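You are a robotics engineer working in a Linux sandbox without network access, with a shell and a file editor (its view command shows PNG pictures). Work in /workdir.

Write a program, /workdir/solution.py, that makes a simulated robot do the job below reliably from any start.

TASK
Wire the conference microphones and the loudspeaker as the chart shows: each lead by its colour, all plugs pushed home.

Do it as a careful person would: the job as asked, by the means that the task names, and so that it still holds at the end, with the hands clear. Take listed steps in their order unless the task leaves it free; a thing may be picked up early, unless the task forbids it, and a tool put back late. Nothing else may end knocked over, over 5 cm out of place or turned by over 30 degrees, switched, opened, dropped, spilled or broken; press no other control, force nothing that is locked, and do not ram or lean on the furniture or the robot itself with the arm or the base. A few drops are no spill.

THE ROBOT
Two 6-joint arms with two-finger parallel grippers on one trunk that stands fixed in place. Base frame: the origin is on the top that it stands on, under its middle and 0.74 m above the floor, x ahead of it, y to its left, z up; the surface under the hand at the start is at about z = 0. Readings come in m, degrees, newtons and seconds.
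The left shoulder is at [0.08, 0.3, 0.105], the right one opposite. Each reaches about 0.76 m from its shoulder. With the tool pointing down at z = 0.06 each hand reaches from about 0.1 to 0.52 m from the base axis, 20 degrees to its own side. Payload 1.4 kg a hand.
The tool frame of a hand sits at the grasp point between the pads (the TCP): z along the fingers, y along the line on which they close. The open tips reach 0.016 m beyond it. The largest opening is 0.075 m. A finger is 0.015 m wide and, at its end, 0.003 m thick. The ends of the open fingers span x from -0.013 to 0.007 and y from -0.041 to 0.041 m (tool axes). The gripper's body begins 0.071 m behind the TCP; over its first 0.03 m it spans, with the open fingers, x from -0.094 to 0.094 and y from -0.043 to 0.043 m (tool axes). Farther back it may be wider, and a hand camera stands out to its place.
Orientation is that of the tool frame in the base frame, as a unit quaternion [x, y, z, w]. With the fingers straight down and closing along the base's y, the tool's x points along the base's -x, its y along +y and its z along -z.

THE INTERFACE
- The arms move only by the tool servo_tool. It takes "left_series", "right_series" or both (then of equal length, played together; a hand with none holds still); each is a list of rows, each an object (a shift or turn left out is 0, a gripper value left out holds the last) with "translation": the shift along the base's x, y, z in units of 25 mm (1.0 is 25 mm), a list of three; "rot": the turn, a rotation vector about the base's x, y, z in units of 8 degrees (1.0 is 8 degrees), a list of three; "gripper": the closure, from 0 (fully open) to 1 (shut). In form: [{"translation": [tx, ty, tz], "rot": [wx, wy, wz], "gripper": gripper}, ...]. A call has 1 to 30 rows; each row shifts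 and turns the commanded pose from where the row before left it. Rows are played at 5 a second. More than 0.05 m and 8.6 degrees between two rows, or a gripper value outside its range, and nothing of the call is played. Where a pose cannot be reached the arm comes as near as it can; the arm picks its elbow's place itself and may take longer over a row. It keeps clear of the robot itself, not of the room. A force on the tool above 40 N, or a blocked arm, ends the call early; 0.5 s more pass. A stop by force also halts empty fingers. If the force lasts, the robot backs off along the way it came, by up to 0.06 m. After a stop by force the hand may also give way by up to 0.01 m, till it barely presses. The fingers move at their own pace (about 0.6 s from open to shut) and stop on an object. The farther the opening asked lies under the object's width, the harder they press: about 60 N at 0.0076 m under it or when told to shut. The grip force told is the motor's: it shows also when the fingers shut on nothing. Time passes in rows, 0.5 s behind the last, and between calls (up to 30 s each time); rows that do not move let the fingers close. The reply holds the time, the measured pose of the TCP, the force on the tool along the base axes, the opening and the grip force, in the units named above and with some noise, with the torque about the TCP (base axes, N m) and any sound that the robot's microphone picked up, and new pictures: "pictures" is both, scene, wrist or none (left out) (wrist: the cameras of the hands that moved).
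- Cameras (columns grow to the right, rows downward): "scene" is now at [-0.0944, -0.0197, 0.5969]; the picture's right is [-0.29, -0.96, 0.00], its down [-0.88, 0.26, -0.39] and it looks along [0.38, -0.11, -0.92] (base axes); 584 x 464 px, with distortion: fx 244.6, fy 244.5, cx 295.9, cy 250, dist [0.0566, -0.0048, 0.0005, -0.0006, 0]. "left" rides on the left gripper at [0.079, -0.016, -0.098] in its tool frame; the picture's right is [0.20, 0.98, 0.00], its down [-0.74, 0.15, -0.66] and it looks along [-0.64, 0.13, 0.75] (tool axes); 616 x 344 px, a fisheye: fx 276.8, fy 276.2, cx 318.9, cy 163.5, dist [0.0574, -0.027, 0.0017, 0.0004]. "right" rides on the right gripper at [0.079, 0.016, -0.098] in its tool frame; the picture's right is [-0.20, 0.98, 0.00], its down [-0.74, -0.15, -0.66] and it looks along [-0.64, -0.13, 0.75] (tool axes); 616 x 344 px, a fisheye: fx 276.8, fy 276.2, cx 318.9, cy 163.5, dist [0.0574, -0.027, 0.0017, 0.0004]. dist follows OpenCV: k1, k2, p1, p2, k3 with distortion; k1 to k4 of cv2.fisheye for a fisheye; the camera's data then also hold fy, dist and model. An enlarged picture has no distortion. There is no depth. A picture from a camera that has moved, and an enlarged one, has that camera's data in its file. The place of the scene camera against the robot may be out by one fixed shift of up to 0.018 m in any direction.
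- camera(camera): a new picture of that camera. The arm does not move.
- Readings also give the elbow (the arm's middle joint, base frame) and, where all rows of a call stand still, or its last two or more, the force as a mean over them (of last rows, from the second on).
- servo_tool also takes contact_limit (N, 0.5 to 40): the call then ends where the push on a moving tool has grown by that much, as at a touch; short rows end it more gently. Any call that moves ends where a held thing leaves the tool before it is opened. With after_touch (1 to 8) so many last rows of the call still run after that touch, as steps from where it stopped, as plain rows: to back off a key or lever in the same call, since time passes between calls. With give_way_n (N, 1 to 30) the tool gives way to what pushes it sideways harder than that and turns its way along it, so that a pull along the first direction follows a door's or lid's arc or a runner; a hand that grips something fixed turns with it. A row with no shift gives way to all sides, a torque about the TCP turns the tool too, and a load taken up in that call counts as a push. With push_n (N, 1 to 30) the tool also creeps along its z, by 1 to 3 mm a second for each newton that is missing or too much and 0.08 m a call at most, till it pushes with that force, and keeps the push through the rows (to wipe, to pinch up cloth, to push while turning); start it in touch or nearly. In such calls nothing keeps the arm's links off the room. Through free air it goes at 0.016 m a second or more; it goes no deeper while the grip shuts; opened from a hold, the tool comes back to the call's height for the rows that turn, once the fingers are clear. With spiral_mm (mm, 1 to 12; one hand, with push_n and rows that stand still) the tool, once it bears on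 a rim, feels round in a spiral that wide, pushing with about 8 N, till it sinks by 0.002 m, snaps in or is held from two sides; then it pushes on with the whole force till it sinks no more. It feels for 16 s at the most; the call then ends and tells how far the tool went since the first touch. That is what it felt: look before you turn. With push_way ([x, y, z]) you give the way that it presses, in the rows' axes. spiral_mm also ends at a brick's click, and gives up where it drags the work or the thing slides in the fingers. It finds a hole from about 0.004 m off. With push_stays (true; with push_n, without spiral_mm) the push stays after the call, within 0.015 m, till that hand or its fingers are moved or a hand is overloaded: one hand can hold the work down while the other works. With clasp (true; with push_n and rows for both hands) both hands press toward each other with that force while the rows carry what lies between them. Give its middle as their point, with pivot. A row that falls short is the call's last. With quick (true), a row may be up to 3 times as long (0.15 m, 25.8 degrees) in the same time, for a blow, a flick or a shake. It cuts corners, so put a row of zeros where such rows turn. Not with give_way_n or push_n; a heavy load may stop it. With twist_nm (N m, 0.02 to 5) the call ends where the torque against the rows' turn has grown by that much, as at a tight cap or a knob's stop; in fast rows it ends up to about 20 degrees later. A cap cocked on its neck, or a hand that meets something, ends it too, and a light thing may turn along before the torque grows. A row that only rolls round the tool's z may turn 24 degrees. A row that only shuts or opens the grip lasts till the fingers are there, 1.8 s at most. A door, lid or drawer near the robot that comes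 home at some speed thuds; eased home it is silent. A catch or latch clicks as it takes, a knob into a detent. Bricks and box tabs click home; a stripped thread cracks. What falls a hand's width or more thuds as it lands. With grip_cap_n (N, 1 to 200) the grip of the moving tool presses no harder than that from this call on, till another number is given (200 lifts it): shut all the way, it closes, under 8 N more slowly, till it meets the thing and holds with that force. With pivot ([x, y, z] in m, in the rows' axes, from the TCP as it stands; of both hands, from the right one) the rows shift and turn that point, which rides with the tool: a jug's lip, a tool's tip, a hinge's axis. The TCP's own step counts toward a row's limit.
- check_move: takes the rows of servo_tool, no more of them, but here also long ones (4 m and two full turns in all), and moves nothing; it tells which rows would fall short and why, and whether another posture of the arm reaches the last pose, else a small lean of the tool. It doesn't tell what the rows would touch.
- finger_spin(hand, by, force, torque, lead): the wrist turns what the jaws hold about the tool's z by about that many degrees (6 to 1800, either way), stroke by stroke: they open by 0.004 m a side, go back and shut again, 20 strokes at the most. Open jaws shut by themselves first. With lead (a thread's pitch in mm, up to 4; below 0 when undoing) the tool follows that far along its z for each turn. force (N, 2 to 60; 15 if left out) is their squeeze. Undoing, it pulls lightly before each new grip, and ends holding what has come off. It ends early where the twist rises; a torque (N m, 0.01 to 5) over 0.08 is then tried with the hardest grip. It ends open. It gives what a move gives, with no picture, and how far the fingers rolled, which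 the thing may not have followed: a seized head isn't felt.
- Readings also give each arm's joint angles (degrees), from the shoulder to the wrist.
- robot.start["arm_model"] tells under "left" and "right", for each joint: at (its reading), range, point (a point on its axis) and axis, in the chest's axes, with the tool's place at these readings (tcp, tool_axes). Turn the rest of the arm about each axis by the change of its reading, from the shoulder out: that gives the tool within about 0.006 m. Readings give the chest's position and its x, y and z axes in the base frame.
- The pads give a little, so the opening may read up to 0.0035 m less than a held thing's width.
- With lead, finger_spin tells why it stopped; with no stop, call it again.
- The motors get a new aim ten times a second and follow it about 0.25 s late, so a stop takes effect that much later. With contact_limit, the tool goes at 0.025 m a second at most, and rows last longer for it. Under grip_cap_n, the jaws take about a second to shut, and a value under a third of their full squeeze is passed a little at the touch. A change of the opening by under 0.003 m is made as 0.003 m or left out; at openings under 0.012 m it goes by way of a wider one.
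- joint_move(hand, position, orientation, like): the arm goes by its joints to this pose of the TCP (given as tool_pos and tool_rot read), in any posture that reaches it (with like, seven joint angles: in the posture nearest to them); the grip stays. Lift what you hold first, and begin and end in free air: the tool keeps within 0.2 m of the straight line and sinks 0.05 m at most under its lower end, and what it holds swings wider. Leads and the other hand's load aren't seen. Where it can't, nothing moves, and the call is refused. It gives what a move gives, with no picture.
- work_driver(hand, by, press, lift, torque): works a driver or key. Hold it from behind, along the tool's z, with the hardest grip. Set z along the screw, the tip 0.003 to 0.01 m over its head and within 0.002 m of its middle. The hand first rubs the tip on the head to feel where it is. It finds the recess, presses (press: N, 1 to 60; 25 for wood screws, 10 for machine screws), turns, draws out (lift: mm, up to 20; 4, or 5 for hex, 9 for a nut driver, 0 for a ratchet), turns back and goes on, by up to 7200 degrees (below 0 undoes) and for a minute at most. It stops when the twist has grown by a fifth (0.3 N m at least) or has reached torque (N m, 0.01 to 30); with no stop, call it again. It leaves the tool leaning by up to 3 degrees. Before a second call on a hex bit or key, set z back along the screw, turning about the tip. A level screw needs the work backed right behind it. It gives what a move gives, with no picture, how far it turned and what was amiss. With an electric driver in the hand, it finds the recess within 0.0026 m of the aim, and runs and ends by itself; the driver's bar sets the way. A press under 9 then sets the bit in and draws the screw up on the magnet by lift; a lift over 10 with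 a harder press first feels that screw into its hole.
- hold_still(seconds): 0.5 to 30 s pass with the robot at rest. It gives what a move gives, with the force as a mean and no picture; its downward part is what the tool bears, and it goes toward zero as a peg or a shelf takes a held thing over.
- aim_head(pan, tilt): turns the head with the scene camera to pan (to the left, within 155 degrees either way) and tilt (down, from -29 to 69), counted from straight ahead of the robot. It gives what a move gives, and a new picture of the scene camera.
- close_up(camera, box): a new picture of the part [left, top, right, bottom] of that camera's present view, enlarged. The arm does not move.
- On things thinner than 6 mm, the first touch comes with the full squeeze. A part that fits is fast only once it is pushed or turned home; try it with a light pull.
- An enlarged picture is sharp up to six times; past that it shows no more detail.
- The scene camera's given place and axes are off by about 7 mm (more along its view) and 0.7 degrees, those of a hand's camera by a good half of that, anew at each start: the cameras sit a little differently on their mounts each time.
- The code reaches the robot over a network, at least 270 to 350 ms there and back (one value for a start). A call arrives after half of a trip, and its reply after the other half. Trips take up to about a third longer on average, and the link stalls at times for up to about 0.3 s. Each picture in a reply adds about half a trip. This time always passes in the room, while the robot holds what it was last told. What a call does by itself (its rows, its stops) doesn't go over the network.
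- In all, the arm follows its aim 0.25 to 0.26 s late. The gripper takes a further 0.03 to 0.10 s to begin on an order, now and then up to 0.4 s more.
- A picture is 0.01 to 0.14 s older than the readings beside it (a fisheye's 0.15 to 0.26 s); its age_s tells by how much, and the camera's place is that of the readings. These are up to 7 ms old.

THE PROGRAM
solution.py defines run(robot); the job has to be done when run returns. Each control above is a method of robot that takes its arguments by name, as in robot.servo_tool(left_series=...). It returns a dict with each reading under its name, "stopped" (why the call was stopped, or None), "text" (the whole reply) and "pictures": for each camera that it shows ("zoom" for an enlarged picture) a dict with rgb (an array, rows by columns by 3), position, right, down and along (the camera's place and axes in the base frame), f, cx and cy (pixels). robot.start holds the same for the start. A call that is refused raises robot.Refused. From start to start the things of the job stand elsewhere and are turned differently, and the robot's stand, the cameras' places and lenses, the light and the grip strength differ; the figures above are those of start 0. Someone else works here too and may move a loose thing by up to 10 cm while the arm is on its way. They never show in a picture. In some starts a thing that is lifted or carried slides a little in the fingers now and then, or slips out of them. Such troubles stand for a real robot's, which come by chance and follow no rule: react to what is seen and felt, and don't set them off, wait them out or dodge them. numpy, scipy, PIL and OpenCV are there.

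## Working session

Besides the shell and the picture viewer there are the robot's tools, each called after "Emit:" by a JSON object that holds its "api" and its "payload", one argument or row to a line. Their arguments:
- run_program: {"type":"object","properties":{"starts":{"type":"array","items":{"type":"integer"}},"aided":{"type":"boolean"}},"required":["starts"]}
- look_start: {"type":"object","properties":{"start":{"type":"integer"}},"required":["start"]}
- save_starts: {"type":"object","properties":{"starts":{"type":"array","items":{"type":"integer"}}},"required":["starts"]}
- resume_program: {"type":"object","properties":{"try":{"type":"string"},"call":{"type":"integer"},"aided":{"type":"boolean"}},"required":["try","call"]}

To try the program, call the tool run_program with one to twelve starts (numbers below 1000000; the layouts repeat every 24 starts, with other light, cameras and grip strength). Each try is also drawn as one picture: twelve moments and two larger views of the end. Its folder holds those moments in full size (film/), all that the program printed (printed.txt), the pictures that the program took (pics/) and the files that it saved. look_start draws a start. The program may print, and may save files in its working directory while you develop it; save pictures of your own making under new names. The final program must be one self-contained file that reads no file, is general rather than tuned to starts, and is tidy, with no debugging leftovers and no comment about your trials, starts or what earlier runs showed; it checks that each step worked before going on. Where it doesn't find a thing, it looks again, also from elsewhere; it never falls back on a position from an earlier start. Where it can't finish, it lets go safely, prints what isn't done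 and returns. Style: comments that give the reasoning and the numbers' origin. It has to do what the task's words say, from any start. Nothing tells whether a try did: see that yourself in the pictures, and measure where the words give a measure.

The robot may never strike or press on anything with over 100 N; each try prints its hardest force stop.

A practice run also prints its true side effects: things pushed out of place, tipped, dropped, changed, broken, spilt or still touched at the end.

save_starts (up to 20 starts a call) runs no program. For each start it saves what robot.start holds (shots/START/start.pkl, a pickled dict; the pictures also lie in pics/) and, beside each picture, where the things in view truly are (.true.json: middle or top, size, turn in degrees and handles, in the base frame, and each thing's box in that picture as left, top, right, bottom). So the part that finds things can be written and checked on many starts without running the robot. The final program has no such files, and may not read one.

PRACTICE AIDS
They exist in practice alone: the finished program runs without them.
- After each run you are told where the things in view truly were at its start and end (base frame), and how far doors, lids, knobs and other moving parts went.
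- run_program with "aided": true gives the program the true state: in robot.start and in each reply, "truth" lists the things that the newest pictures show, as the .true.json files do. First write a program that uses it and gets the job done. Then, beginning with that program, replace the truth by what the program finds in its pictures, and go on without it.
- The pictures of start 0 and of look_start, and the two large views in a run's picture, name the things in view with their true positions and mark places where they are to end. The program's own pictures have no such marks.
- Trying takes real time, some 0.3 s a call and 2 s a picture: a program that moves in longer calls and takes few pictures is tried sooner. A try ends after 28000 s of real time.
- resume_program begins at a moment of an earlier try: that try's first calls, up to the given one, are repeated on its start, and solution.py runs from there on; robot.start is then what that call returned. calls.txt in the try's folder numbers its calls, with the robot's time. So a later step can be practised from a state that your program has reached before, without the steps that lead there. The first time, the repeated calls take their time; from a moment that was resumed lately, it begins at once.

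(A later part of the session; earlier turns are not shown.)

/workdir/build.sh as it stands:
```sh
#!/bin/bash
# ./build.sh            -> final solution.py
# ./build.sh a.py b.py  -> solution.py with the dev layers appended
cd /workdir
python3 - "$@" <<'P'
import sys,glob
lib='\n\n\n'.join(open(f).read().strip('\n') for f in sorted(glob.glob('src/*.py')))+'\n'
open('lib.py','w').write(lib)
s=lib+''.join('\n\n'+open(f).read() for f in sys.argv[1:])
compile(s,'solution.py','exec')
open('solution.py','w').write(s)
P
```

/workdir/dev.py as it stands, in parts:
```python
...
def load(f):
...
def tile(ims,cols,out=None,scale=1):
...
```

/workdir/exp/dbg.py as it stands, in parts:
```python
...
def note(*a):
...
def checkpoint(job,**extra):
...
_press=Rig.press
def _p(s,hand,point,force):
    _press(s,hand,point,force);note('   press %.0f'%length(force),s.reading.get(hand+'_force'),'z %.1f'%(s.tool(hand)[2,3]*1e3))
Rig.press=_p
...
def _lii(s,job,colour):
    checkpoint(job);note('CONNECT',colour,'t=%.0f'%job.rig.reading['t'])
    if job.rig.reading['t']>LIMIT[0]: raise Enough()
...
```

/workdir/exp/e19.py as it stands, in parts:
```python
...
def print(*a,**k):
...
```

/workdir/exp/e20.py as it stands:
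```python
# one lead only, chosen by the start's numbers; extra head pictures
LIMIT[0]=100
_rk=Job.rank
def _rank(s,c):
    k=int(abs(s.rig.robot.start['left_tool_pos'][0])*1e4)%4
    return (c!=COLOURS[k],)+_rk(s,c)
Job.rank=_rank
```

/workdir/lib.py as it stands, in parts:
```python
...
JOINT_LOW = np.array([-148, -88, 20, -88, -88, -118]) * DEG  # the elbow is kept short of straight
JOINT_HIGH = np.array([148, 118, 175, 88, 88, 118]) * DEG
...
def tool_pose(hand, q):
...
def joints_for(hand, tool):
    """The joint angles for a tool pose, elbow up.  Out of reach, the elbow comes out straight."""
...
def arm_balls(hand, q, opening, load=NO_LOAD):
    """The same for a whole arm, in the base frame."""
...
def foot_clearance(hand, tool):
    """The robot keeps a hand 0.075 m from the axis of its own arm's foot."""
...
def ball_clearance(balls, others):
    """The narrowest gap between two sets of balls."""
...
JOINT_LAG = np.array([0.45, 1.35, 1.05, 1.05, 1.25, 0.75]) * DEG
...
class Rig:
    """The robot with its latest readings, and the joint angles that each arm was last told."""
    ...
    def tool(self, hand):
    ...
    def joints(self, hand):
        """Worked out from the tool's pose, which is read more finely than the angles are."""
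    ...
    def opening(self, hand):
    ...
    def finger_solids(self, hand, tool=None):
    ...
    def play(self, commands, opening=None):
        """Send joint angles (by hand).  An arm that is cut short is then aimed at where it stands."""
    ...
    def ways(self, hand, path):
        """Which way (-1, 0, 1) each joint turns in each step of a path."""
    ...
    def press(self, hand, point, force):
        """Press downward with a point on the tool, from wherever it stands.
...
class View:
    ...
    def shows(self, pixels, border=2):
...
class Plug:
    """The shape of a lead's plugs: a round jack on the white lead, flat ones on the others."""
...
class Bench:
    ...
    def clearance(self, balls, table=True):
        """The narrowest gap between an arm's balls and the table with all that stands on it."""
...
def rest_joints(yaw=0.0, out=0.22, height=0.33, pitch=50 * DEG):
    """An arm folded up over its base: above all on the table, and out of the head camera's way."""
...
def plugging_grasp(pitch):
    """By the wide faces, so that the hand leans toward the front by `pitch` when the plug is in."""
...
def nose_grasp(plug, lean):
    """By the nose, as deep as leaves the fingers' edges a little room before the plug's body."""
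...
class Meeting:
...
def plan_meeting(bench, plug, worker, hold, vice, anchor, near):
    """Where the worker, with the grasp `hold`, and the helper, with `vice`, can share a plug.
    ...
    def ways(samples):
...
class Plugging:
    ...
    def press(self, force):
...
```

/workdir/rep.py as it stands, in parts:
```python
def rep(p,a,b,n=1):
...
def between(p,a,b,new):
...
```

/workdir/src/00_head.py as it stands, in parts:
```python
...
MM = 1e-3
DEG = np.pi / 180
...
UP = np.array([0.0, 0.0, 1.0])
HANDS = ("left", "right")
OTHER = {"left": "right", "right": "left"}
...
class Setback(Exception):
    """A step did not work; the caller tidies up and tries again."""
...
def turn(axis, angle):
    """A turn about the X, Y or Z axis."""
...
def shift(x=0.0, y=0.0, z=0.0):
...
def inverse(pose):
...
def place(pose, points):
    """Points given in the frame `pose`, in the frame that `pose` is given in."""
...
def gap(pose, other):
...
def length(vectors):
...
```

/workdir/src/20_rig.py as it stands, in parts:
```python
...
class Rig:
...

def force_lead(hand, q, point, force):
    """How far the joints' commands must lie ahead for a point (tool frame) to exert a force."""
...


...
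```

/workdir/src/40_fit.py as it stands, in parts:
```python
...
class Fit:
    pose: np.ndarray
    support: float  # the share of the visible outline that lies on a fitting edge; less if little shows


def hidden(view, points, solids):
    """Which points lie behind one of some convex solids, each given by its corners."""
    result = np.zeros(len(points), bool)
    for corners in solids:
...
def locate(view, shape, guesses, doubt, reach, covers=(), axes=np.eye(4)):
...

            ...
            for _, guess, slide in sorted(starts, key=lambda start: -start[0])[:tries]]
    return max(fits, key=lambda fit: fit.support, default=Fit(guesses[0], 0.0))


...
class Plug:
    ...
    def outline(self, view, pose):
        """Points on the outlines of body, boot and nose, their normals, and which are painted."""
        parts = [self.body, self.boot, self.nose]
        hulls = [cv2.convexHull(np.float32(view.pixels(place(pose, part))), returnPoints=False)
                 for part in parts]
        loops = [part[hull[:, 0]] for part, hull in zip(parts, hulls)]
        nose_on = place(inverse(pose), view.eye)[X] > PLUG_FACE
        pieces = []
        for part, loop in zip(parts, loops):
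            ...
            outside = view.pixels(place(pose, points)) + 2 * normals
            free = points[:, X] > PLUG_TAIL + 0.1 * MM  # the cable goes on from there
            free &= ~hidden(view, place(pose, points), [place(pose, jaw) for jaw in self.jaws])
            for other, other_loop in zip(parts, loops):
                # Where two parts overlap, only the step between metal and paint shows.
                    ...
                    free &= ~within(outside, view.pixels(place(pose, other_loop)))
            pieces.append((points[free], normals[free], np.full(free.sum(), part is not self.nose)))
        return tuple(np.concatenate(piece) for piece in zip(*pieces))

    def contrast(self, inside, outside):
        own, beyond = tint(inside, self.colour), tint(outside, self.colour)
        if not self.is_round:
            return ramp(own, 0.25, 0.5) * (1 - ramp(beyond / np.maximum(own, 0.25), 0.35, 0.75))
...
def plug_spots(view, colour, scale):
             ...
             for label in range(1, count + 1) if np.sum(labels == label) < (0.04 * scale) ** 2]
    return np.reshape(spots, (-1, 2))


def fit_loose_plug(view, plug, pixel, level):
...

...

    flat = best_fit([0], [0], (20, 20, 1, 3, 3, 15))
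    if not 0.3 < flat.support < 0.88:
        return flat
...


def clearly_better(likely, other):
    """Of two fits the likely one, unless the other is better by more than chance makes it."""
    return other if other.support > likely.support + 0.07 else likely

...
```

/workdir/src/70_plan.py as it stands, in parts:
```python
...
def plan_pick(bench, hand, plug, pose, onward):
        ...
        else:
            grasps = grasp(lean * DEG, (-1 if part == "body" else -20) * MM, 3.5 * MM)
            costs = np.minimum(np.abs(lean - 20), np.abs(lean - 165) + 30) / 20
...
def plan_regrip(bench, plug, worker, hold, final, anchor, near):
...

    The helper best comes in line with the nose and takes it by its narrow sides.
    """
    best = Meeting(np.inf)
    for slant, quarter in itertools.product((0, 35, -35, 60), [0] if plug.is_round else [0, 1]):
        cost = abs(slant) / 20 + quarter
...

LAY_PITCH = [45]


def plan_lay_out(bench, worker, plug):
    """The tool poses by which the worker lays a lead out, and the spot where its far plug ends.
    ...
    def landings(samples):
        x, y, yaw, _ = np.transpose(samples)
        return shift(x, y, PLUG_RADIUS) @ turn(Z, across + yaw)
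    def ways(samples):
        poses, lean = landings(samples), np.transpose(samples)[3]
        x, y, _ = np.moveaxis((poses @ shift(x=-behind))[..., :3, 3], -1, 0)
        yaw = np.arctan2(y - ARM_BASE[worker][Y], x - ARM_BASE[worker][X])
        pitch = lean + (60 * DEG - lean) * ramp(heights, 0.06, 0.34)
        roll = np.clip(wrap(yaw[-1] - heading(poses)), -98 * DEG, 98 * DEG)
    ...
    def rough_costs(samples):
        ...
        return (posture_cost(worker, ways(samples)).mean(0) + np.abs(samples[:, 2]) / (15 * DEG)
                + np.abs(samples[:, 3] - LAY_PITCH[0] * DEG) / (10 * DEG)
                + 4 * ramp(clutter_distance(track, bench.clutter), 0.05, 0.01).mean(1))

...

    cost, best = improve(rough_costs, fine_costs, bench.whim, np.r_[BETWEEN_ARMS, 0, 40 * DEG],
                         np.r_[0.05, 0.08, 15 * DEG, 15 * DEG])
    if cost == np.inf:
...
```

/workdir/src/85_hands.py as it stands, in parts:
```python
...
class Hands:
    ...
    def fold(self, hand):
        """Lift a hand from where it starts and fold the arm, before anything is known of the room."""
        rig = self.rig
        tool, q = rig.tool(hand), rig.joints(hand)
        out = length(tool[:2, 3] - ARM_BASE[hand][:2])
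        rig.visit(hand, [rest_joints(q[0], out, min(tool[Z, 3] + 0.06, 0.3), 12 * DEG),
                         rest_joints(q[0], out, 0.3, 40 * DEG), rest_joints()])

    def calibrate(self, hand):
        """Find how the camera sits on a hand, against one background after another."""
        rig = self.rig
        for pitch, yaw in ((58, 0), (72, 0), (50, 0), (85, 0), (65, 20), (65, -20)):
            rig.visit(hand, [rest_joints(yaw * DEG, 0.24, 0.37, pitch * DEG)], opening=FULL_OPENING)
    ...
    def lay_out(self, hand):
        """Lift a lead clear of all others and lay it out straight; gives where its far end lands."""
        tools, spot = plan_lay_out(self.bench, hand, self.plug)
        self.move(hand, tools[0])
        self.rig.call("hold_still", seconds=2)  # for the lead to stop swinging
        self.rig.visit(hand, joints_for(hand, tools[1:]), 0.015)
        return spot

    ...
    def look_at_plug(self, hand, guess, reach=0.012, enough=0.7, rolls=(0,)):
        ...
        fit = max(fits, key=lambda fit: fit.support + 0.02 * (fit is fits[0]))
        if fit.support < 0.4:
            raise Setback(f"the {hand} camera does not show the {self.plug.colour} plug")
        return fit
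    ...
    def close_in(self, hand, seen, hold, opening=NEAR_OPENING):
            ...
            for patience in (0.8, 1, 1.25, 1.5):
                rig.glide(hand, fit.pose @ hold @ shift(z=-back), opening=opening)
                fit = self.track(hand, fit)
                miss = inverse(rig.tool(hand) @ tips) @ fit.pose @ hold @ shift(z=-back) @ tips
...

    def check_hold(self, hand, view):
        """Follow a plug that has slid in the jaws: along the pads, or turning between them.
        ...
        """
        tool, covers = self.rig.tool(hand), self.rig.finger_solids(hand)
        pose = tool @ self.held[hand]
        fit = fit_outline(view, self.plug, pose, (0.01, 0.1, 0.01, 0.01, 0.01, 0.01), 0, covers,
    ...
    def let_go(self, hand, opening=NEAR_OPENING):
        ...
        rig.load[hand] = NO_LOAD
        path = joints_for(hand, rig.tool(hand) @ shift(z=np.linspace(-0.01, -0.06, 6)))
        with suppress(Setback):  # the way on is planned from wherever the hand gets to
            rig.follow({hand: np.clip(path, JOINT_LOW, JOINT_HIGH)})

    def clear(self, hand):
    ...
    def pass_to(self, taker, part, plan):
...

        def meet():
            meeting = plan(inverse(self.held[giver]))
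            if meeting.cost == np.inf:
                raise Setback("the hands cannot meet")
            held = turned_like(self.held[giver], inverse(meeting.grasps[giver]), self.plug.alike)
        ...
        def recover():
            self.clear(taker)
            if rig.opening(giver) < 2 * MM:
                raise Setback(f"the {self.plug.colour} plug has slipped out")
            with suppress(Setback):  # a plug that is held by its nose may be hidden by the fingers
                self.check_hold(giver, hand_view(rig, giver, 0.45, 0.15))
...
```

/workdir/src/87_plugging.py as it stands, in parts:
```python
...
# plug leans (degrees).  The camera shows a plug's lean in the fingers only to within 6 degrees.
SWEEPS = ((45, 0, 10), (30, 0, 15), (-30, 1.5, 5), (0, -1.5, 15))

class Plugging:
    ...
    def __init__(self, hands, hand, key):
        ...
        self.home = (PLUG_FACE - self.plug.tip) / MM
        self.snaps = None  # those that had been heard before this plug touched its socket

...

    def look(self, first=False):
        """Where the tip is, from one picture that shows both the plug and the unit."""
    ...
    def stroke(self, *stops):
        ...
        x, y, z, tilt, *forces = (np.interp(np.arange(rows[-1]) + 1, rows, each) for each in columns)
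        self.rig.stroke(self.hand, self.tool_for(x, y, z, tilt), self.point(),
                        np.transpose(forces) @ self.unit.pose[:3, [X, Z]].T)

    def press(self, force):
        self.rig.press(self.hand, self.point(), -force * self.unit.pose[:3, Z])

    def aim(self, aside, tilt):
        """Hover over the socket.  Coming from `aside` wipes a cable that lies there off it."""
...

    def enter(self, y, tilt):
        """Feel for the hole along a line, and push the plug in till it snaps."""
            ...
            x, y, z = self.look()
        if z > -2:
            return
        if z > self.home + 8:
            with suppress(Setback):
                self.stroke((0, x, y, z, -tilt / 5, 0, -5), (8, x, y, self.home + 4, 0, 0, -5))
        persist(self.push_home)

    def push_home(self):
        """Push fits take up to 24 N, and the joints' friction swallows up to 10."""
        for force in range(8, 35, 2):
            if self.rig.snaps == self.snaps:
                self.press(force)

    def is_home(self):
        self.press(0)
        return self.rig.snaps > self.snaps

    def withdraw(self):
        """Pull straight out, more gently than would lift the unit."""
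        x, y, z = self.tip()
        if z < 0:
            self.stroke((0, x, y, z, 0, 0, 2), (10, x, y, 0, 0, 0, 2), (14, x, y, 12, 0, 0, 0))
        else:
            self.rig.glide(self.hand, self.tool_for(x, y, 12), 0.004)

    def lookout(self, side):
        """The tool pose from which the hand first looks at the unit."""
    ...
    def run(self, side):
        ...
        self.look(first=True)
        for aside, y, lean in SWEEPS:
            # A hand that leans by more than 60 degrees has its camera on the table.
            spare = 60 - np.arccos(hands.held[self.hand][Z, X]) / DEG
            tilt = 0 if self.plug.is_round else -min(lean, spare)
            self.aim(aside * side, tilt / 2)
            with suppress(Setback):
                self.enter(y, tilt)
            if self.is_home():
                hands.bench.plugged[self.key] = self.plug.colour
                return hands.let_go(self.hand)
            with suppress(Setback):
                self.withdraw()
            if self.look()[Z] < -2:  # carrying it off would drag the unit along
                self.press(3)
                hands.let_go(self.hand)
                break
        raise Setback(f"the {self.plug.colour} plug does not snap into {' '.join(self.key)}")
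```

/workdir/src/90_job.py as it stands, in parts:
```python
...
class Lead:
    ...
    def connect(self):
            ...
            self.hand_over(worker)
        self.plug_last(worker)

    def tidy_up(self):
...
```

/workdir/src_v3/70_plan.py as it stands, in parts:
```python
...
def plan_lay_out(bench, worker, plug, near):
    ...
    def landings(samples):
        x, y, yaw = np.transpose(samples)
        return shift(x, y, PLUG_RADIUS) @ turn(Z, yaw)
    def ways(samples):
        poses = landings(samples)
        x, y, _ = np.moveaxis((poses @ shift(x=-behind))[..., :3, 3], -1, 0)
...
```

```bash
cd /workdir && cat state.py; sed -n '155,158p;182,185p' runs/035_start1/calls.txt | cut -c1-150; cat > exp/e23.py <<'E'
import pickle
def run(robot):
    np.set_printoptions(precision=1,suppress=True,linewidth=200)
    N=183;h='right'
    L=[]
    with open('/workdir/runs/035_start1/log.pkl','rb') as f:
        while True:
            e=pickle.load(f)
            if 'told' in e and e['n']==N: break
    rig=Rig.__new__(Rig);rig.robot=robot;rig.reading=e['r'];rig.told=e['told'];rig.cameras={};rig.snaps=0;rig.lag=dict.fromkeys(HANDS,JOINT_LAG)
    point=place(inverse(plugging_grasp(39*DEG)),[.0275,0,0])
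    def show(t): print(t,(rig.told[h]-rig.joints(h))[1:4]/DEG,rig.reading[h+'_force'],rig.reading[h+'_wrist_torque'],place(rig.tool(h),point)*1e3,'pitch %.1f'%(np.arccos(-rig.tool(h)[2,2])/DEG),rig.snaps)
    show('start')
    for f in (12,18,18):
        rig.press(h,point,-f*UP);show(f)
    for a in (2,2,2,-2,-2,-2,-2,-2,2,2):
        if rig.snaps: break
        q=rig.joints(h);lead=rig.told[h]-q
        path=joints_for(h,rig.tool(h)@shift(*point)@turn(Y,-np.linspace(0,a,3)[1:]*DEG)@shift(*-point))
        c=path+lead+rig.ways(h,path)*JOINT_LAG
        try: rig.play({h:[*c,c[-1]]})
        except Setback as s: print(s)
        show('rock %d'%a)
        rig.press(h,point,-18*UP);show('   ')
    rig.press(h,point,0*UP);show(0)
E
./build.sh exp/e23.py
```

```text
"""offline state of a run at a call"""
from dev import *
from lib import *
import lib,re
def state(run,n):
    d='/workdir/runs/'+run
    ck=max((f for f in glob.glob(d+'/ck*.pkl') if int(f.split('ck')[-1][:-4])<=n),key=lambda f:int(f.split('ck')[-1][:-4]))
    st=pickle.load(open(ck,'rb'));b=Bench();b.__dict__.update(st['bench'])
    for k,p in st['units'].items(): b.units[k].pose=p
    L=[e for e in readlog(d) if e['n']<=n];e=[e for e in L if 'r' in e][-1]
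    rig=Rig.__new__(Rig);rig.__dict__.update(st['rig']);rig.reading=e['r'];rig.told=e['told']
    if not len(b.clutter): b.clutter=np.array([[5,5,0.]])
    return b,rig,L
def loose(run,n):
    l=[l for l in open('/workdir/runs/'+run+'/notes.txt') if ' loose ' in l and int(l[1:l.index(']')])<=n][-1]
    v=[float(x) for x in re.findall(r'-?\d+',l)][1:7]
    P=shift(*np.array(v[:3])*MM);P[:3,:3]=Rotation.from_euler('ZYX',v[3:],degrees=True).as_matrix();return P
155 370.9 s close_up
156 374.2 s servo_tool
157 374.6 s close_up
158 376.7 s servo_tool
182 420.7 s servo_tool
183 421.1 s close_up
184 423.2 s servo_tool
185 424.7 s servo_tool
```

Emit:
{"api": "resume_program", "payload": {
  "try": "035_start1",
  "call": 183
}}

```text
start 1: the program ran to its end; ended at 434 s after 8 calls; force stops 0; side effects: conf yellow b is still touched; conf yellow lead is still touched; picture: runs/036_start1/film.png
truly, at the start (base frame, m): white lead middle [0.189, 0.273, 0.003]; white plug middle [0.281, 0.306, 0.008], turned -92.0 degrees; white plug middle [0.278, 0.234, 0.008], turned -92.0 degrees; red lead middle [0.219, 0.085, 0.006]; red plug middle [0.307, 0.132, 0.008], turned -84.0 degrees; red plug middle [0.309, 0.061, 0.008], turned -82.0 degrees; blue lead middle [0.237, -0.045, 0.005]; blue plug middle [0.332, -0.021, 0.008], turned -95.0 degrees; blue plug middle [0.322, -0.091, 0.008], turned -97.0 degrees; yellow lead middle [0.256, -0.285, 0.003]; yellow plug middle [0.308, -0.204, 0.008], turned -55.0 degrees; yellow plug middle [0.349, -0.263, 0.008], turned -55.0 degrees; loudspeaker middle [0.472, 0.301, 0.076], turned -88.0 degrees; clerk microphone middle [0.459, -0.357, 0.115], turned -89.0 degrees; control unit middle [0.463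, 0.13, 0.021], turned -90.0 degrees; guest microphone middle [0.463, -0.2, 0.115], turned -90.0 degrees
truly, at the end (base frame, m): white lead middle [0.189, 0.273, 0.003]; white plug middle [0.281, 0.306, 0.008], turned -92.0 degrees; white plug middle [0.278, 0.234, 0.008], turned -92.0 degrees; red lead middle [0.219, 0.085, 0.005]; red plug middle [0.307, 0.132, 0.008], turned -83.0 degrees; red plug middle [0.309, 0.061, 0.008], turned -82.0 degrees; blue lead middle [0.239, -0.043, 0.004]; blue plug middle [0.338, 0.006, 0.008], turned -79.0 degrees; blue plug middle [0.322, -0.091, 0.008], turned -97.0 degrees; yellow lead middle [0.438, -0.257, 0.083]; yellow plug middle [0.434, -0.234, 0.055], turned 0.0 degrees; yellow plug middle [0.429, -0.324, 0.055], turned -180.0 degrees; clerk microphone middle [0.459, -0.357, 0.115], turned -89.0 degrees; guest microphone middle [0.463, -0.2, 0.115], turned -90.0 degrees; chair microphone middle [0.463, -0.05, 0.115], turned -90.0 degrees; loudspeaker middle [0.472, 0.301, 0.076], turned -88.0 degrees
start [2.3 0.8 5.4] [-3.0, -0.3, 3.0] [0.07, -0.17, 0.13] [ 428.5 -324.5   31.9] pitch 32.2 0
12 [3.  2.7 6.4] [0.7, -0.2, 9.0] [-0.02, -0.06, 0.03] [ 427.6 -323.9   31.1] pitch 32.1 0
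18 [4.4 4.3 9.1] [-0.9, -0.2, 13.9] [-0.03, -0.2, 0.03] [ 425.3 -324.3   29.5] pitch 31.5 0
18 [4.4 4.3 9.3] [0.0, -0.4, 13.3] [0.01, -0.22, 0.04] [ 425.4 -324.    29.4] pitch 31.5 0
rock 2 [3.  4.9 8.8] [4.0, 0.5, 14.1] [-0.05, -0.09, -0.05] [ 425.7 -325.2   27.7] pitch 33.6 0
    [ 4.4  4.4 10.2] [-0.9, -0.5, 15.7] [0.01, -0.14, -0.01] [ 425.5 -324.9   27.2] pitch 33.5 0
rock 2 [ 2.6  5.  10. ] [5.1, 0.0, 12.5] [-0.02, -0.05, -0.11] [ 425.7 -324.9   23.3] pitch 35.4 1
    [ 4.5  4.3 11.2] [-1.3, 0.0, 13.6] [-0.01, -0.2, -0.01] [ 425.6 -324.6   22.8] pitch 35.4 1
0 [ 0.3 -0.2  1.1] [-1.5, 0.1, 0.6] [0.01, 0.05, -0.01] [ 429.6 -325.3   25.7] pitch 36.6 1
```

```bash
cd /workdir && cp -r src src_v4 && python - <<'E'
from rep import *
between('src/20_rig.py','    def press(self','def force_lead','''    def press(self, hand, point, force, like):
        """Press down with a point on the tool, and turn about it till the tool stands `like` a pose.

        The robot takes an arm for blocked once a joint is 14 degrees behind its command, as the
        wrist of a leaning hand soon is.  Pushing a little along the lean takes load off the wrist.
        """
        q, tool = self.joints(hand), self.tool(hand)
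        goal = joints_for(hand, shift(*place(tool, point) - place(like, point)) @ like)
        along = np.outer(np.linspace(0, 0.7, 36), tool[:3, Z] * [1, 1, 0])
        options = (goal + self.ways(hand, goal) * self.lag[hand]
                   + force_lead(hand, goal, point, force * (along - UP)))
        strain = np.abs(options - (q + goal) / 2).max(1)
        command = options[np.maximum(strain, 12.5 * DEG).argmin()]
        self.play({hand: [*np.linspace(self.told[hand], command, 4)[1:], command]})

    def relax(self, hand):
        self.play({hand: np.linspace(self.told[hand], self.joints(hand), 3)[1:]})


''')
between('src/87_plugging.py','    def press(self','    def aim(','''    def press(self, force, tilt=0):
        with suppress(Setback):  # a blocked arm merely stops pressing
            self.rig.press(self.hand, self.point(), force, self.tool_for(0, 0, 0, tilt))

''')
between('src/87_plugging.py','        if z > -2:\n            return','    def withdraw','''        if z > -2:
            return
        with suppress(Setback):
            self.stroke((0, x, y, z, self.tilt(), 0, -5), (8, x, y, min(z, self.home + 4), 0, 0, -8))
        self.push_home()

    def push_home(self):
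        """Push harder and harder, rocking the plug: it jams when it is 3 degrees off straight.

        Push fits take up to 24 N, and the joints' friction swallows up to 8.
        """
        for force, tilt in itertools.product((20, 25, 32), (0, -2.5, -5, -2.5, 0, 2.5, 5, 2.5)):
            if self.rig.snaps == self.snaps:
                self.press(force, tilt)

    def is_home(self):
        self.rig.relax(self.hand)
        return self.rig.snaps > self.snaps

''')
rep('src/87_plugging.py','''    def look(self, first''','''    def tilt(self):
        pose = inverse(self.unit.pose) @ self.rig.tool(self.hand) @ self.hands.held[self.hand]
        return -np.arcsin(pose[X, X]) / DEG

    def look(self, first''')
rep('src/87_plugging.py','SWEEPS = ((45, 0, 10), (30, 0, 15), (-30, 1.5, 5), (0, -1.5, 15))','SWEEPS = ((45, 0, 9), (30, 0, 5), (-30, 1.5, 13), (0, -1.5, 9))')
rep('src/87_plugging.py','''            # A hand that leans by more than 60 degrees has its camera on the table.
            spare = 60 - np.arccos(hands.held[self.hand][Z, X]) / DEG
            tilt = 0 if self.plug.is_round else -min(lean, spare)''','''            # A hand that leans by more than 53 degrees has its camera level with the unit's top.
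            spare = 53 - np.arccos(hands.held[self.hand][Z, X]) / DEG
            tilt = 0 if self.plug.is_round else -min(lean, spare)''')
# white plug
rep('src/40_fit.py','''            pieces.append((points[free], normals[free], np.full(free.sum(), part is not self.nose)))
''','''            pieces.append((points[free], normals[free], np.full(free.sum(), part is not self.nose)))
        if self.is_round and nose_on:  # a white face in the shade shows best against its own side
            points, normals = along_loop(view, pose, self.body[self.body[:, X] > 0])
            free = (np.sum(((eye - points) * points)[:, Y:], 1) > 0) & in_sight(points, self.nose)
            pieces.append((points[free], -normals[free], free[free]))
''')
rep('src/40_fit.py','''        nose_on = place(inverse(pose), view.eye)[X] > PLUG_FACE
''','''        eye = place(inverse(pose), view.eye)
        nose_on = eye[X] > PLUG_FACE
''')
rep('src/40_fit.py','''            free = points[:, X] > PLUG_TAIL + 0.1 * MM  # the cable goes on from there
            free &= ~hidden(view, place(pose, points), [place(pose, jaw) for jaw in self.jaws])
''','''            free = in_sight(points) & (points[:, X] > PLUG_TAIL + 0.1 * MM)  # the cable goes on there
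''')
rep('src/40_fit.py','''        parts = [self.body, self.boot, self.nose]
''','''        def in_sight(points, *solids):
            return ~hidden(view, place(pose, points), [place(pose, s) for s in (*self.jaws, *solids)])

        parts = [self.body, self.boot, self.nose]
''')
rep('src/40_fit.py','''    return max(fits, key=lambda fit: fit.support, default=Fit(guesses[0], 0.0))''','''    fits.append(fit_outline(view, shape, guesses[0], doubt, 2 * step, covers, axes=axes))
    return max(fits, key=lambda fit: fit.merit(guesses[0]))''')
rep('src/40_fit.py','''less if little shows
''','''less if little shows

    def merit(self, guess):
        """Chance fits are many, so the further one is from the guess, the better it has to be."""
        return self.support - 2 * gap(self.pose, guess)[0]
''')
rep('src/40_fit.py','''    return other if other.support > likely.support + 0.07 else likely''','''    return other if other.merit(likely.pose) > likely.support + 0.06 else likely''')
rep('src/40_fit.py','''flat.support < 0.88:''','''flat.support < (0.72 if plug.is_round else 0.88):  # white never fits as well''')
rep('src/85_hands.py','''        if fit.support < 0.4:
            raise Setback(f"the {hand} camera''','''        if fit.support < 0.4 or gap(fit.pose, guess)[0] > reach + 0.025:
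            raise Setback(f"the {hand} camera''')
rep('src/85_hands.py','''                rig.glide(hand, fit.pose @ hold @ shift(z=-back), opening=opening)
''','''                if patience > 1:  # a fingertip that touches something would stick there
                    rig.glide(hand, fit.pose @ hold @ shift(z=-back - 8 * MM))
                rig.glide(hand, fit.pose @ hold @ shift(z=-back), opening=opening)
''')
rep('src/85_hands.py','''        path = joints_for(hand, rig.tool(hand) @ shift(z=np.linspace(-0.01, -0.06, 6)))
        with suppress(Setback):  # the way on is planned from wherever the hand gets to
            rig.follow({hand: np.clip(path, JOINT_LOW, JOINT_HIGH)})''','''        path = joints_for(hand, rig.tool(hand) @ shift(z=np.linspace(-0.01, -0.06, 6)))
        path = path[np.abs(path - path[0]).max(1) < 35 * DEG]  # a wrist swayed far would swing round
        with suppress(Setback):  # the way on is planned from wherever the hand gets to
            rig.follow({hand: np.clip(path, JOINT_LOW, JOINT_HIGH)})''')
rep('src/70_plan.py','''    The helper best comes in line with the nose and takes it by its narrow sides.
    """
    best = Meeting(np.inf)
    for slant, quarter in itertools.product((0, 35, -35, 60), [0] if plug.is_round else [0, 1]):''','''    The helper best comes in line with the nose and takes it by its narrow sides.  A round plug it
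    takes from any side, and then has to see its face: the worker's finger may hide the rest.
    """
    best = Meeting(np.inf)
    ways = ((0, -25), [0]) if plug.is_round else ((0, 35, -35, 60), (0, 1))
    for slant, quarter in itertools.product(*ways):''')
rep('src/70_plan.py','(-1 if part == "body" else -20)','(-3 if part == "body" else -20)')
rep('src/70_plan.py','''LAY_PITCH = [45]


''','')
rep('src/70_plan.py','x, y, yaw, _ = np.transpose(samples)','x, y, yaw = np.transpose(samples)')
rep('src/70_plan.py','poses, lean = landings(samples), np.transpose(samples)[3]','poses = landings(samples)')
rep('src/70_plan.py','pitch = lean + (60 * DEG - lean) * ramp(heights, 0.06, 0.34)','pitch = np.interp(heights, (0.06, 0.34), (38, 60)) * DEG')
rep('src/70_plan.py','''                + np.abs(samples[:, 3] - LAY_PITCH[0] * DEG) / (10 * DEG)
''','')
rep('src/70_plan.py','''np.r_[BETWEEN_ARMS, 0, 40 * DEG],
                         np.r_[0.05, 0.08, 15 * DEG, 15 * DEG])''','''np.r_[BETWEEN_ARMS, 0],
                         np.r_[0.05, 0.08, 15 * DEG])''')
open('src/70_plan.py','a').write('''

def plan_turn_about(bench, hand, start, goal):
    """Two postures between which a hand rolls from one posture's roll to another's.

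    The fingers point straight down: were they level, the cable would be wound round them.
    """
    yaws, outs = choices(np.arange(-60, 61, 10) * DEG, (0.22, 0.25, 0.28))
    postures = np.tile(rest_joints(yaws, outs, 0.11, 0), (3, 1, 1))
    postures[..., -1] = np.linspace(start, goal, 3)[:, -1:]
    room = bench.clearance(arm_balls(hand, postures, NEAR_OPENING)).min(0)
    way = tool_distance(postures[0], start) + tool_distance(postures[-1], goal)
    return postures[::2, np.argmin(way + ramp(room, 0.05, -0.05))]
''')
rep('src/85_hands.py','''        tools, spot = plan_lay_out(self.bench, hand, self.plug)
        self.move(hand, tools[0])
        self.rig.call("hold_still", seconds=2)  # for the lead to stop swinging
        self.rig.visit(hand, joints_for(hand, tools[1:]), 0.015)
        return spot''','''        rig = self.rig
        tools, spot = plan_lay_out(self.bench, hand, self.plug)
        top, *stops = joints_for(hand, tools)
        if abs(top - rig.joints(hand))[-1] > 45 * DEG:
            for q in plan_turn_about(self.bench, hand, rig.joints(hand), top):
                self.travel({hand: q})
        self.travel({hand: top})
        rig.call("hold_still", seconds=2)  # for the lead to stop swinging
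        rig.visit(hand, stops, 0.015)
        return spot''')
rep('src/40_fit.py','''    return np.reshape(spots, (-1, 2))''','''    return [spot for spot in np.reshape(spots, (-1, 2)) if view.shows(spot, 0.025 * scale)]''')
E
./build.sh && cat t40.py && cat t14.py | head -40
```

```text
from t14 import *
np.set_printoptions(precision=0)
for s in map(int,sys.argv[1:]):
    b,PL=world(s);b.clutter=np.array([[5,5,0.]])
    for w in HANDS:
        t=time.time();T,spot=plan_lay_out(b,w,Plug('red'))
        print(s,w,'row',b.row[:2,3]*1e3,'%.0f'%(heading(b.row)/DEG),'spot',spot[:2]*1e3,'top',T[0,:2,3]*1e3,'end',T[-1,:2,3]*1e3,'pitch %.0f'%(np.arccos(-T[-1,2,2])/DEG),joints_for(w,T[-1])/DEG,'%.1fs'%(time.time()-t))
from dev import *
from lib import *
from truthlib import things
import time,sys
NM={'SPEAKER':'loudspeaker','CONTROL':'control unit','CHAIR':'chair microphone','GUEST':'guest microphone','CLERK':'clerk microphone'}
W={'white':[('CONTROL','SPEAKER'),('SPEAKER','IN')],'red':[('CHAIR','IN'),('CONTROL','MICS')],'blue':[('CHAIR','OUT'),('GUEST','IN')],'yellow':[('GUEST','OUT'),('CLERK','IN')]}
def world(s):
    T=things(s);D={t['name']:t for t in T};b=Bench()
    for n in b.units:
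        if NM[n] in D: t=D[NM[n]];b.units[n].pose=shift(*t['centre'][:2],.042)@turn(Z,(t['yaw']+90)*DEG)@shift(x=-.0286)
    if s in (20,23):
        d=glob.glob('runs/01[12]_start%d'%s)[0];S=[]
        V=[View(load(e['file'])) for e in readlog(d) if e['name']=='close_up'][:6]
        for v,m in zip(V,itertools.product((.25,.52),(-.34,0,.34))): S+=sight_units(v,m,.3,make_units().values())
        F=best_sightings(S);off=b.units['CONTROL'].pose[:3,3]-F['CONTROL'].pose[:3,3]
        for n in F: b.units[n].pose=shift(*off)@F[n].pose
    if b.units['CHAIR'].pose is None:
        P=b.units['GUEST'].pose.copy();P[:3,3]=.54*P[:3,3]+.46*b.units['CONTROL'].pose[:3,3];b.units['CHAIR'].pose=P
    b.mark_row()
    PL={c:[shift(*t['centre'][:2],.0075)@turn(Z,(t['yaw']+90)*DEG) for t in T if t['name']==c+' plug'] for c in W}
    return b,PL
def desc(H,w):
    v=H[0].grasps[OTHER[w]]
    return 'q%d s%d '%(abs(v[1,1])<.5,round(np.arccos(-v[0,2])/DEG))+' '.join('%s y%.0f d%.0f'%(np.round(m.pose[:3,3]*100).astype(int),heading(m.pose)/DEG,-np.arcsin(m.pose[2,0])/DEG) for m in H)
def gd(g): return 'lean %d'%round(np.arctan2(g[0,2],-g[0,0])/DEG%360)
if __name__=='__main__':
  for s in map(int,sys.argv[1:]):
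    b,PL=world(s)
    for c in W:
        pl=Plug(c);P=sorted(PL[c],key=lambda p:p[1,3]*(1 if c in('white','red') else -1))
        for i,key in enumerate(W[c]):
            out=[];t=time.time()
            K={h:plan_pick(b,h,pl,P[i],key) for h in HANDS};h=min(K,key=lambda h:K[h].cost);k=K[h]
            out.append('%s %.1f %s %s'%(h[0],k.cost,gd(k.grasp),k.part))
            try:
                if k.cost>DETOUR:
                    T=plan_lay_down(b,h,pl,inverse(k.grasp),place((b.socket(W[c][0])+b.socket(W[c][1]))/2,[-.12,0,-.035]),None);Q=T@inverse(k.grasp)
                    Q=shift(*Q[:2,3],.0075)@turn(Z,heading(Q));k2=plan_pick(b,h,pl,Q,key)
                    out.append('%s h%d lay %s h%d -> %.1f %s'%(P[i][:2,3]*100,heading(P[i])/DEG,Q[:2,3]*100,heading(Q)/DEG,k2.cost,gd(k2.grasp)))
                elif c!='white':
```

```bash
cd /workdir && python - <<'E'
from rep import *
rep('src/87_plugging.py','(0, -2.5, -5, -2.5, 0, 2.5, 5, 2.5)','(0, -2, -4, -2, 0, 2, 4, 2)')
rep('src/85_hands.py','''            for q in plan_turn_about(self.bench, hand, rig.joints(hand), top):
                self.travel({hand: q})
''','''            before, after = plan_turn_about(self.bench, hand, rig.joints(hand), top)
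            self.travel({hand: before})
            rig.visit(hand, [after], 0.015)
''')
rep('exp/dbg.py','''    checkpoint(job);note('CONNECT\'''','''    JOB[:]=[job];checkpoint(job);note('CONNECT\'''')
open('exp/dbg.py','a').write('''JOB=[]
_pr=Plugging.run
def _prr(s,side):
    if JOB: checkpoint(JOB[0],hand=s.hand,key=s.key,side=side)
    _pr(s,side)
Plugging.run=_prr
_persist=persist
def persist(step,*a,**k):
    def st(*a):
        try: return step(*a)
        except Setback as e:
            if step.__name__ not in ('_ff',): note('RETRY',step.__name__,str(e)[:90])
            raise
    return _persist(st,*a,**k)
''')
rep('exp/dbg.py','''def _p(s,hand,point,force):
    _press(s,hand,point,force);note('   press %.0f'%length(force)''','''def _p(s,hand,point,force,like):
    _press(s,hand,point,force,like);note('   press %.0f'%force''')
E
./build.sh exp/dbg.py exp/e19.py exp/e20.py; cat > t44.py <<'E'
from t14 import *
np.set_printoptions(precision=0)
for s in map(int,sys.argv[1:]):
    b,PL=world(s);b.clutter=np.array([[5,5,0.]]);pl=Plug('red')
    for w in HANDS:
        T,spot=plan_lay_out(b,w,pl);top=joints_for(w,T[0])
        m=plan_meeting(b,pl,w,plugging_grasp(39*DEG),nose_grasp(pl,-90*DEG),None,np.r_[.3,0,0]);q=joints_for(w,m.pose@m.grasps[w])
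        A,B=plan_turn_about(b,w,q,top);Q=np.linspace(A,B,15)
        print(s,w,q/DEG,A/DEG,top/DEG,'room %.0f foot %.0f other %.0f'%(b.clearance(arm_balls(w,Q,.02)).min()*1e3,foot_clearance(w,tool_pose(w,Q)).min()*1e3,ball_clearance(arm_balls(w,Q,.02),arm_balls(OTHER[w],rest_joints(),.07)).min()*1e3))
E
python t44.py 0 5 11 20 23
```

```text
0 left [-22.  24. 100.  48. -54.  97.] [-50.  11.  95.  73.  -0.  97.] [-75.  15.  54.  50.   6. -72.] room 45 foot 116 other 212
0 right [ 16.  11. 123.  39.  62. -96.] [ 40.  11.  95.  73.  -0. -96.] [75. 16. 54. 50. -6. 71.] room 45 foot 116 other 236
5 left [-16.  12. 119.  42. -58.  97.] [-40.  11.  95.  73.  -0.  97.] [-75.  16.  54.  50.   6. -73.] room 45 foot 116 other 235
5 right [ 17.  13. 118.  41.  59. -96.] [ 40.  11.  95.  73.  -0. -96.] [75. 15. 56. 50. -6. 72.] room 45 foot 116 other 236
11 left [-19.  14. 118.  39. -61.  98.] [-40.  11.  95.  73.  -0.  98.] [-75.  16.  54.  51.   6. -71.] room 45 foot 116 other 233
11 right [ 16.  12. 120.  39.  59. -98.] [ 40.  11.  95.  73.  -0. -98.] [76. 14. 57. 49. -6. 73.] room 45 foot 116 other 234
20 left [-16.  -8. 142.  34. -61.  96.] [-50.  -2. 110.  72.  -0.  96.] [-95. -36.  98.  60.  19. -86.] room 45 foot 68 other 241
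20 right [  3. -40. 156.  34.  54. -97.] [ 50.  -2. 110.  72.  -0. -97.] [ 56.  20.  46.  54.   5. -64.] room 43 foot 150 other 240
23 left [-15. -22. 152.  24. -63.  97.] [-50.  -2. 110.  72.  -0.  97.] [-94. -36.  98.  60.  19. -87.] room 45 foot 68 other 240
23 right [ 27.  -9. 109.  47.  48. -97.] [ 60.  11.  95.  73.  -0. -97.] [ 56.  20.  47.  53.   5. -66.] room 45 foot 206 other 177
```

```bash
cd /workdir && python - <<'E'
from rep import *
p='src/87_plugging.py'
between(p,'    def enter(','    def withdraw','''    def feel(self, y, tilt):
        """Feel for the hole along a line."""
        x, _, z = self.tip()
        self.stroke((0, x, y, z, tilt, 0, 0), (4, TOUCH_DOWN, y, -1, tilt, 0, 0),
                    (7, TOUCH_DOWN, y, -2, tilt, 0.5, -3))
        x, aside, z = self.look()
        # Metal on the plate has a friction of nearly 1, so the pull is as strong as the push.
        if not self.is_in() and x > -1:
            self.stroke((0, x, aside, -1, tilt, 0, -3), (6, 0, y, -2, tilt, -1.5, -3),
                        (16, -7, y, -3, tilt, -3.5, -3), (24, -3, y, -5, -tilt / 5, -1, -5))
            self.look()

    def is_in(self):
        return self.tip()[Z] < -2

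    def push_home(self):
        """Straighten the plug, and rock it while pushing: it jams when it is 3 degrees off.

        Push fits take up to 24 N, and the joints' friction swallows up to 8.
        """
        x, y, z = self.tip()
        self.stroke((0, x, y, z, self.tilt(), 0, -5), (8, x, y, min(z, self.home + 4), 0, 0, -8))
        for force, tilt in itertools.product((20, 25, 32), (0, -2, -4, -2, 0, 2, 4, 2)):
            if self.rig.snaps == self.snaps:
                self.press(force, tilt)

    def is_home(self):
        """A plug that has not been heard to snap is pulled: it comes out again unless it is home."""
        self.rig.relax(self.hand)
        if self.rig.snaps > self.snaps:
            return True
        self.withdraw()
        return self.look()[Z] < self.home + 2

''')
between(p,'    def withdraw','    def lookout','''    def withdraw(self):
        """Pull straight out, more gently than would lift the unit."""
        x, y, z = self.tip()
        self.stroke((0, x, y, z, self.tilt(), 0, 2), (10, x, y, max(z, 0), 0, 0, 2),
                    (14, x, y, 12, 0, 0, 0))
        self.rig.relax(self.hand)

''')
between(p,'        for aside, y, lean in SWEEPS',None,'''        for aside, y, lean in SWEEPS:
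            # A hand that leans by more than 53 degrees has its camera level with the unit's top.
            spare = 53 - np.arccos(hands.held[self.hand][Z, X]) / DEG
            tilt = 0 if self.plug.is_round else -min(lean, spare)
            if not self.is_in():
                self.aim(aside * side, tilt / 2)
                with suppress(Setback):
                    self.feel(y, tilt)
            if self.is_in():
                self.push_home()
            if self.is_home():
                hands.bench.plugged[self.key] = self.plug.colour
                return hands.let_go(self.hand)
        if self.is_in():  # carrying it off would drag the unit along
            hands.let_go(self.hand)
        raise Setback(f"the {self.plug.colour} plug does not snap into {' '.join(self.key)}")
''')
rep(p,'''        self.rig.stroke(self.hand, self.tool_for(x, y, z, tilt), self.point(),
                        np.transpose(forces) @ self.unit.pose[:3, [X, Z]].T)''','''        with suppress(Setback):  # the next look shows how far it got
            self.rig.stroke(self.hand, self.tool_for(x, y, z, tilt), self.point(),
                            np.transpose(forces) @ self.unit.pose[:3, [X, Z]].T)''')
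rep(p,"self.snaps = None  # those that had been heard before this plug touched its socket","self.snaps = self.rig.snaps  # those that had been heard before")
rep(p,"def press(self, force, tilt=0)","def press(self, force, tilt)")
rep('src/90_job.py','        self.plug_last(worker)\n','        persist(self.plug_last, worker, recover=partial(self.regrip, worker))\n')
rep('src/85_hands.py','''        def meet():
''','''        def meet():
            if giver not in self.held or rig.opening(giver) < 2 * MM:
                raise Setback(f"the {giver} hand no longer holds the {self.plug.colour} plug")
''')
rep('src/85_hands.py','''            if rig.opening(giver) < 2 * MM:
                raise Setback(f"the {self.plug.colour} plug has slipped out")
''','''            self.check_grip(giver)
''')
rep('src/85_hands.py','''            if giver not in self.held or rig.opening(giver) < 2 * MM:
                raise Setback(f"the {giver} hand no longer holds the {self.plug.colour} plug")
''','''            self.check_grip(giver)
''')
rep('src/85_hands.py','''    def check_hold(''','''    def check_grip(self, hand):
        if hand not in self.held or self.rig.opening(hand) < 2 * MM:
            raise Setback(f"the {hand} hand no longer holds the {self.plug.colour} plug")

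    def check_hold(''')
rep('src/85_hands.py','''        tool, covers = self.rig.tool(hand), self.rig.finger_solids(hand)
        pose = tool @ self.held[hand]''','''        self.check_grip(hand)
        tool, covers = self.rig.tool(hand), self.rig.finger_solids(hand)
        pose = tool @ self.held[hand]''')
E
echo 'LIMIT[0]=1300' > exp/lim.py; ./build.sh exp/dbg.py exp/e19.py exp/lim.py && python -c "import solution"
```

```text
(no output)
```

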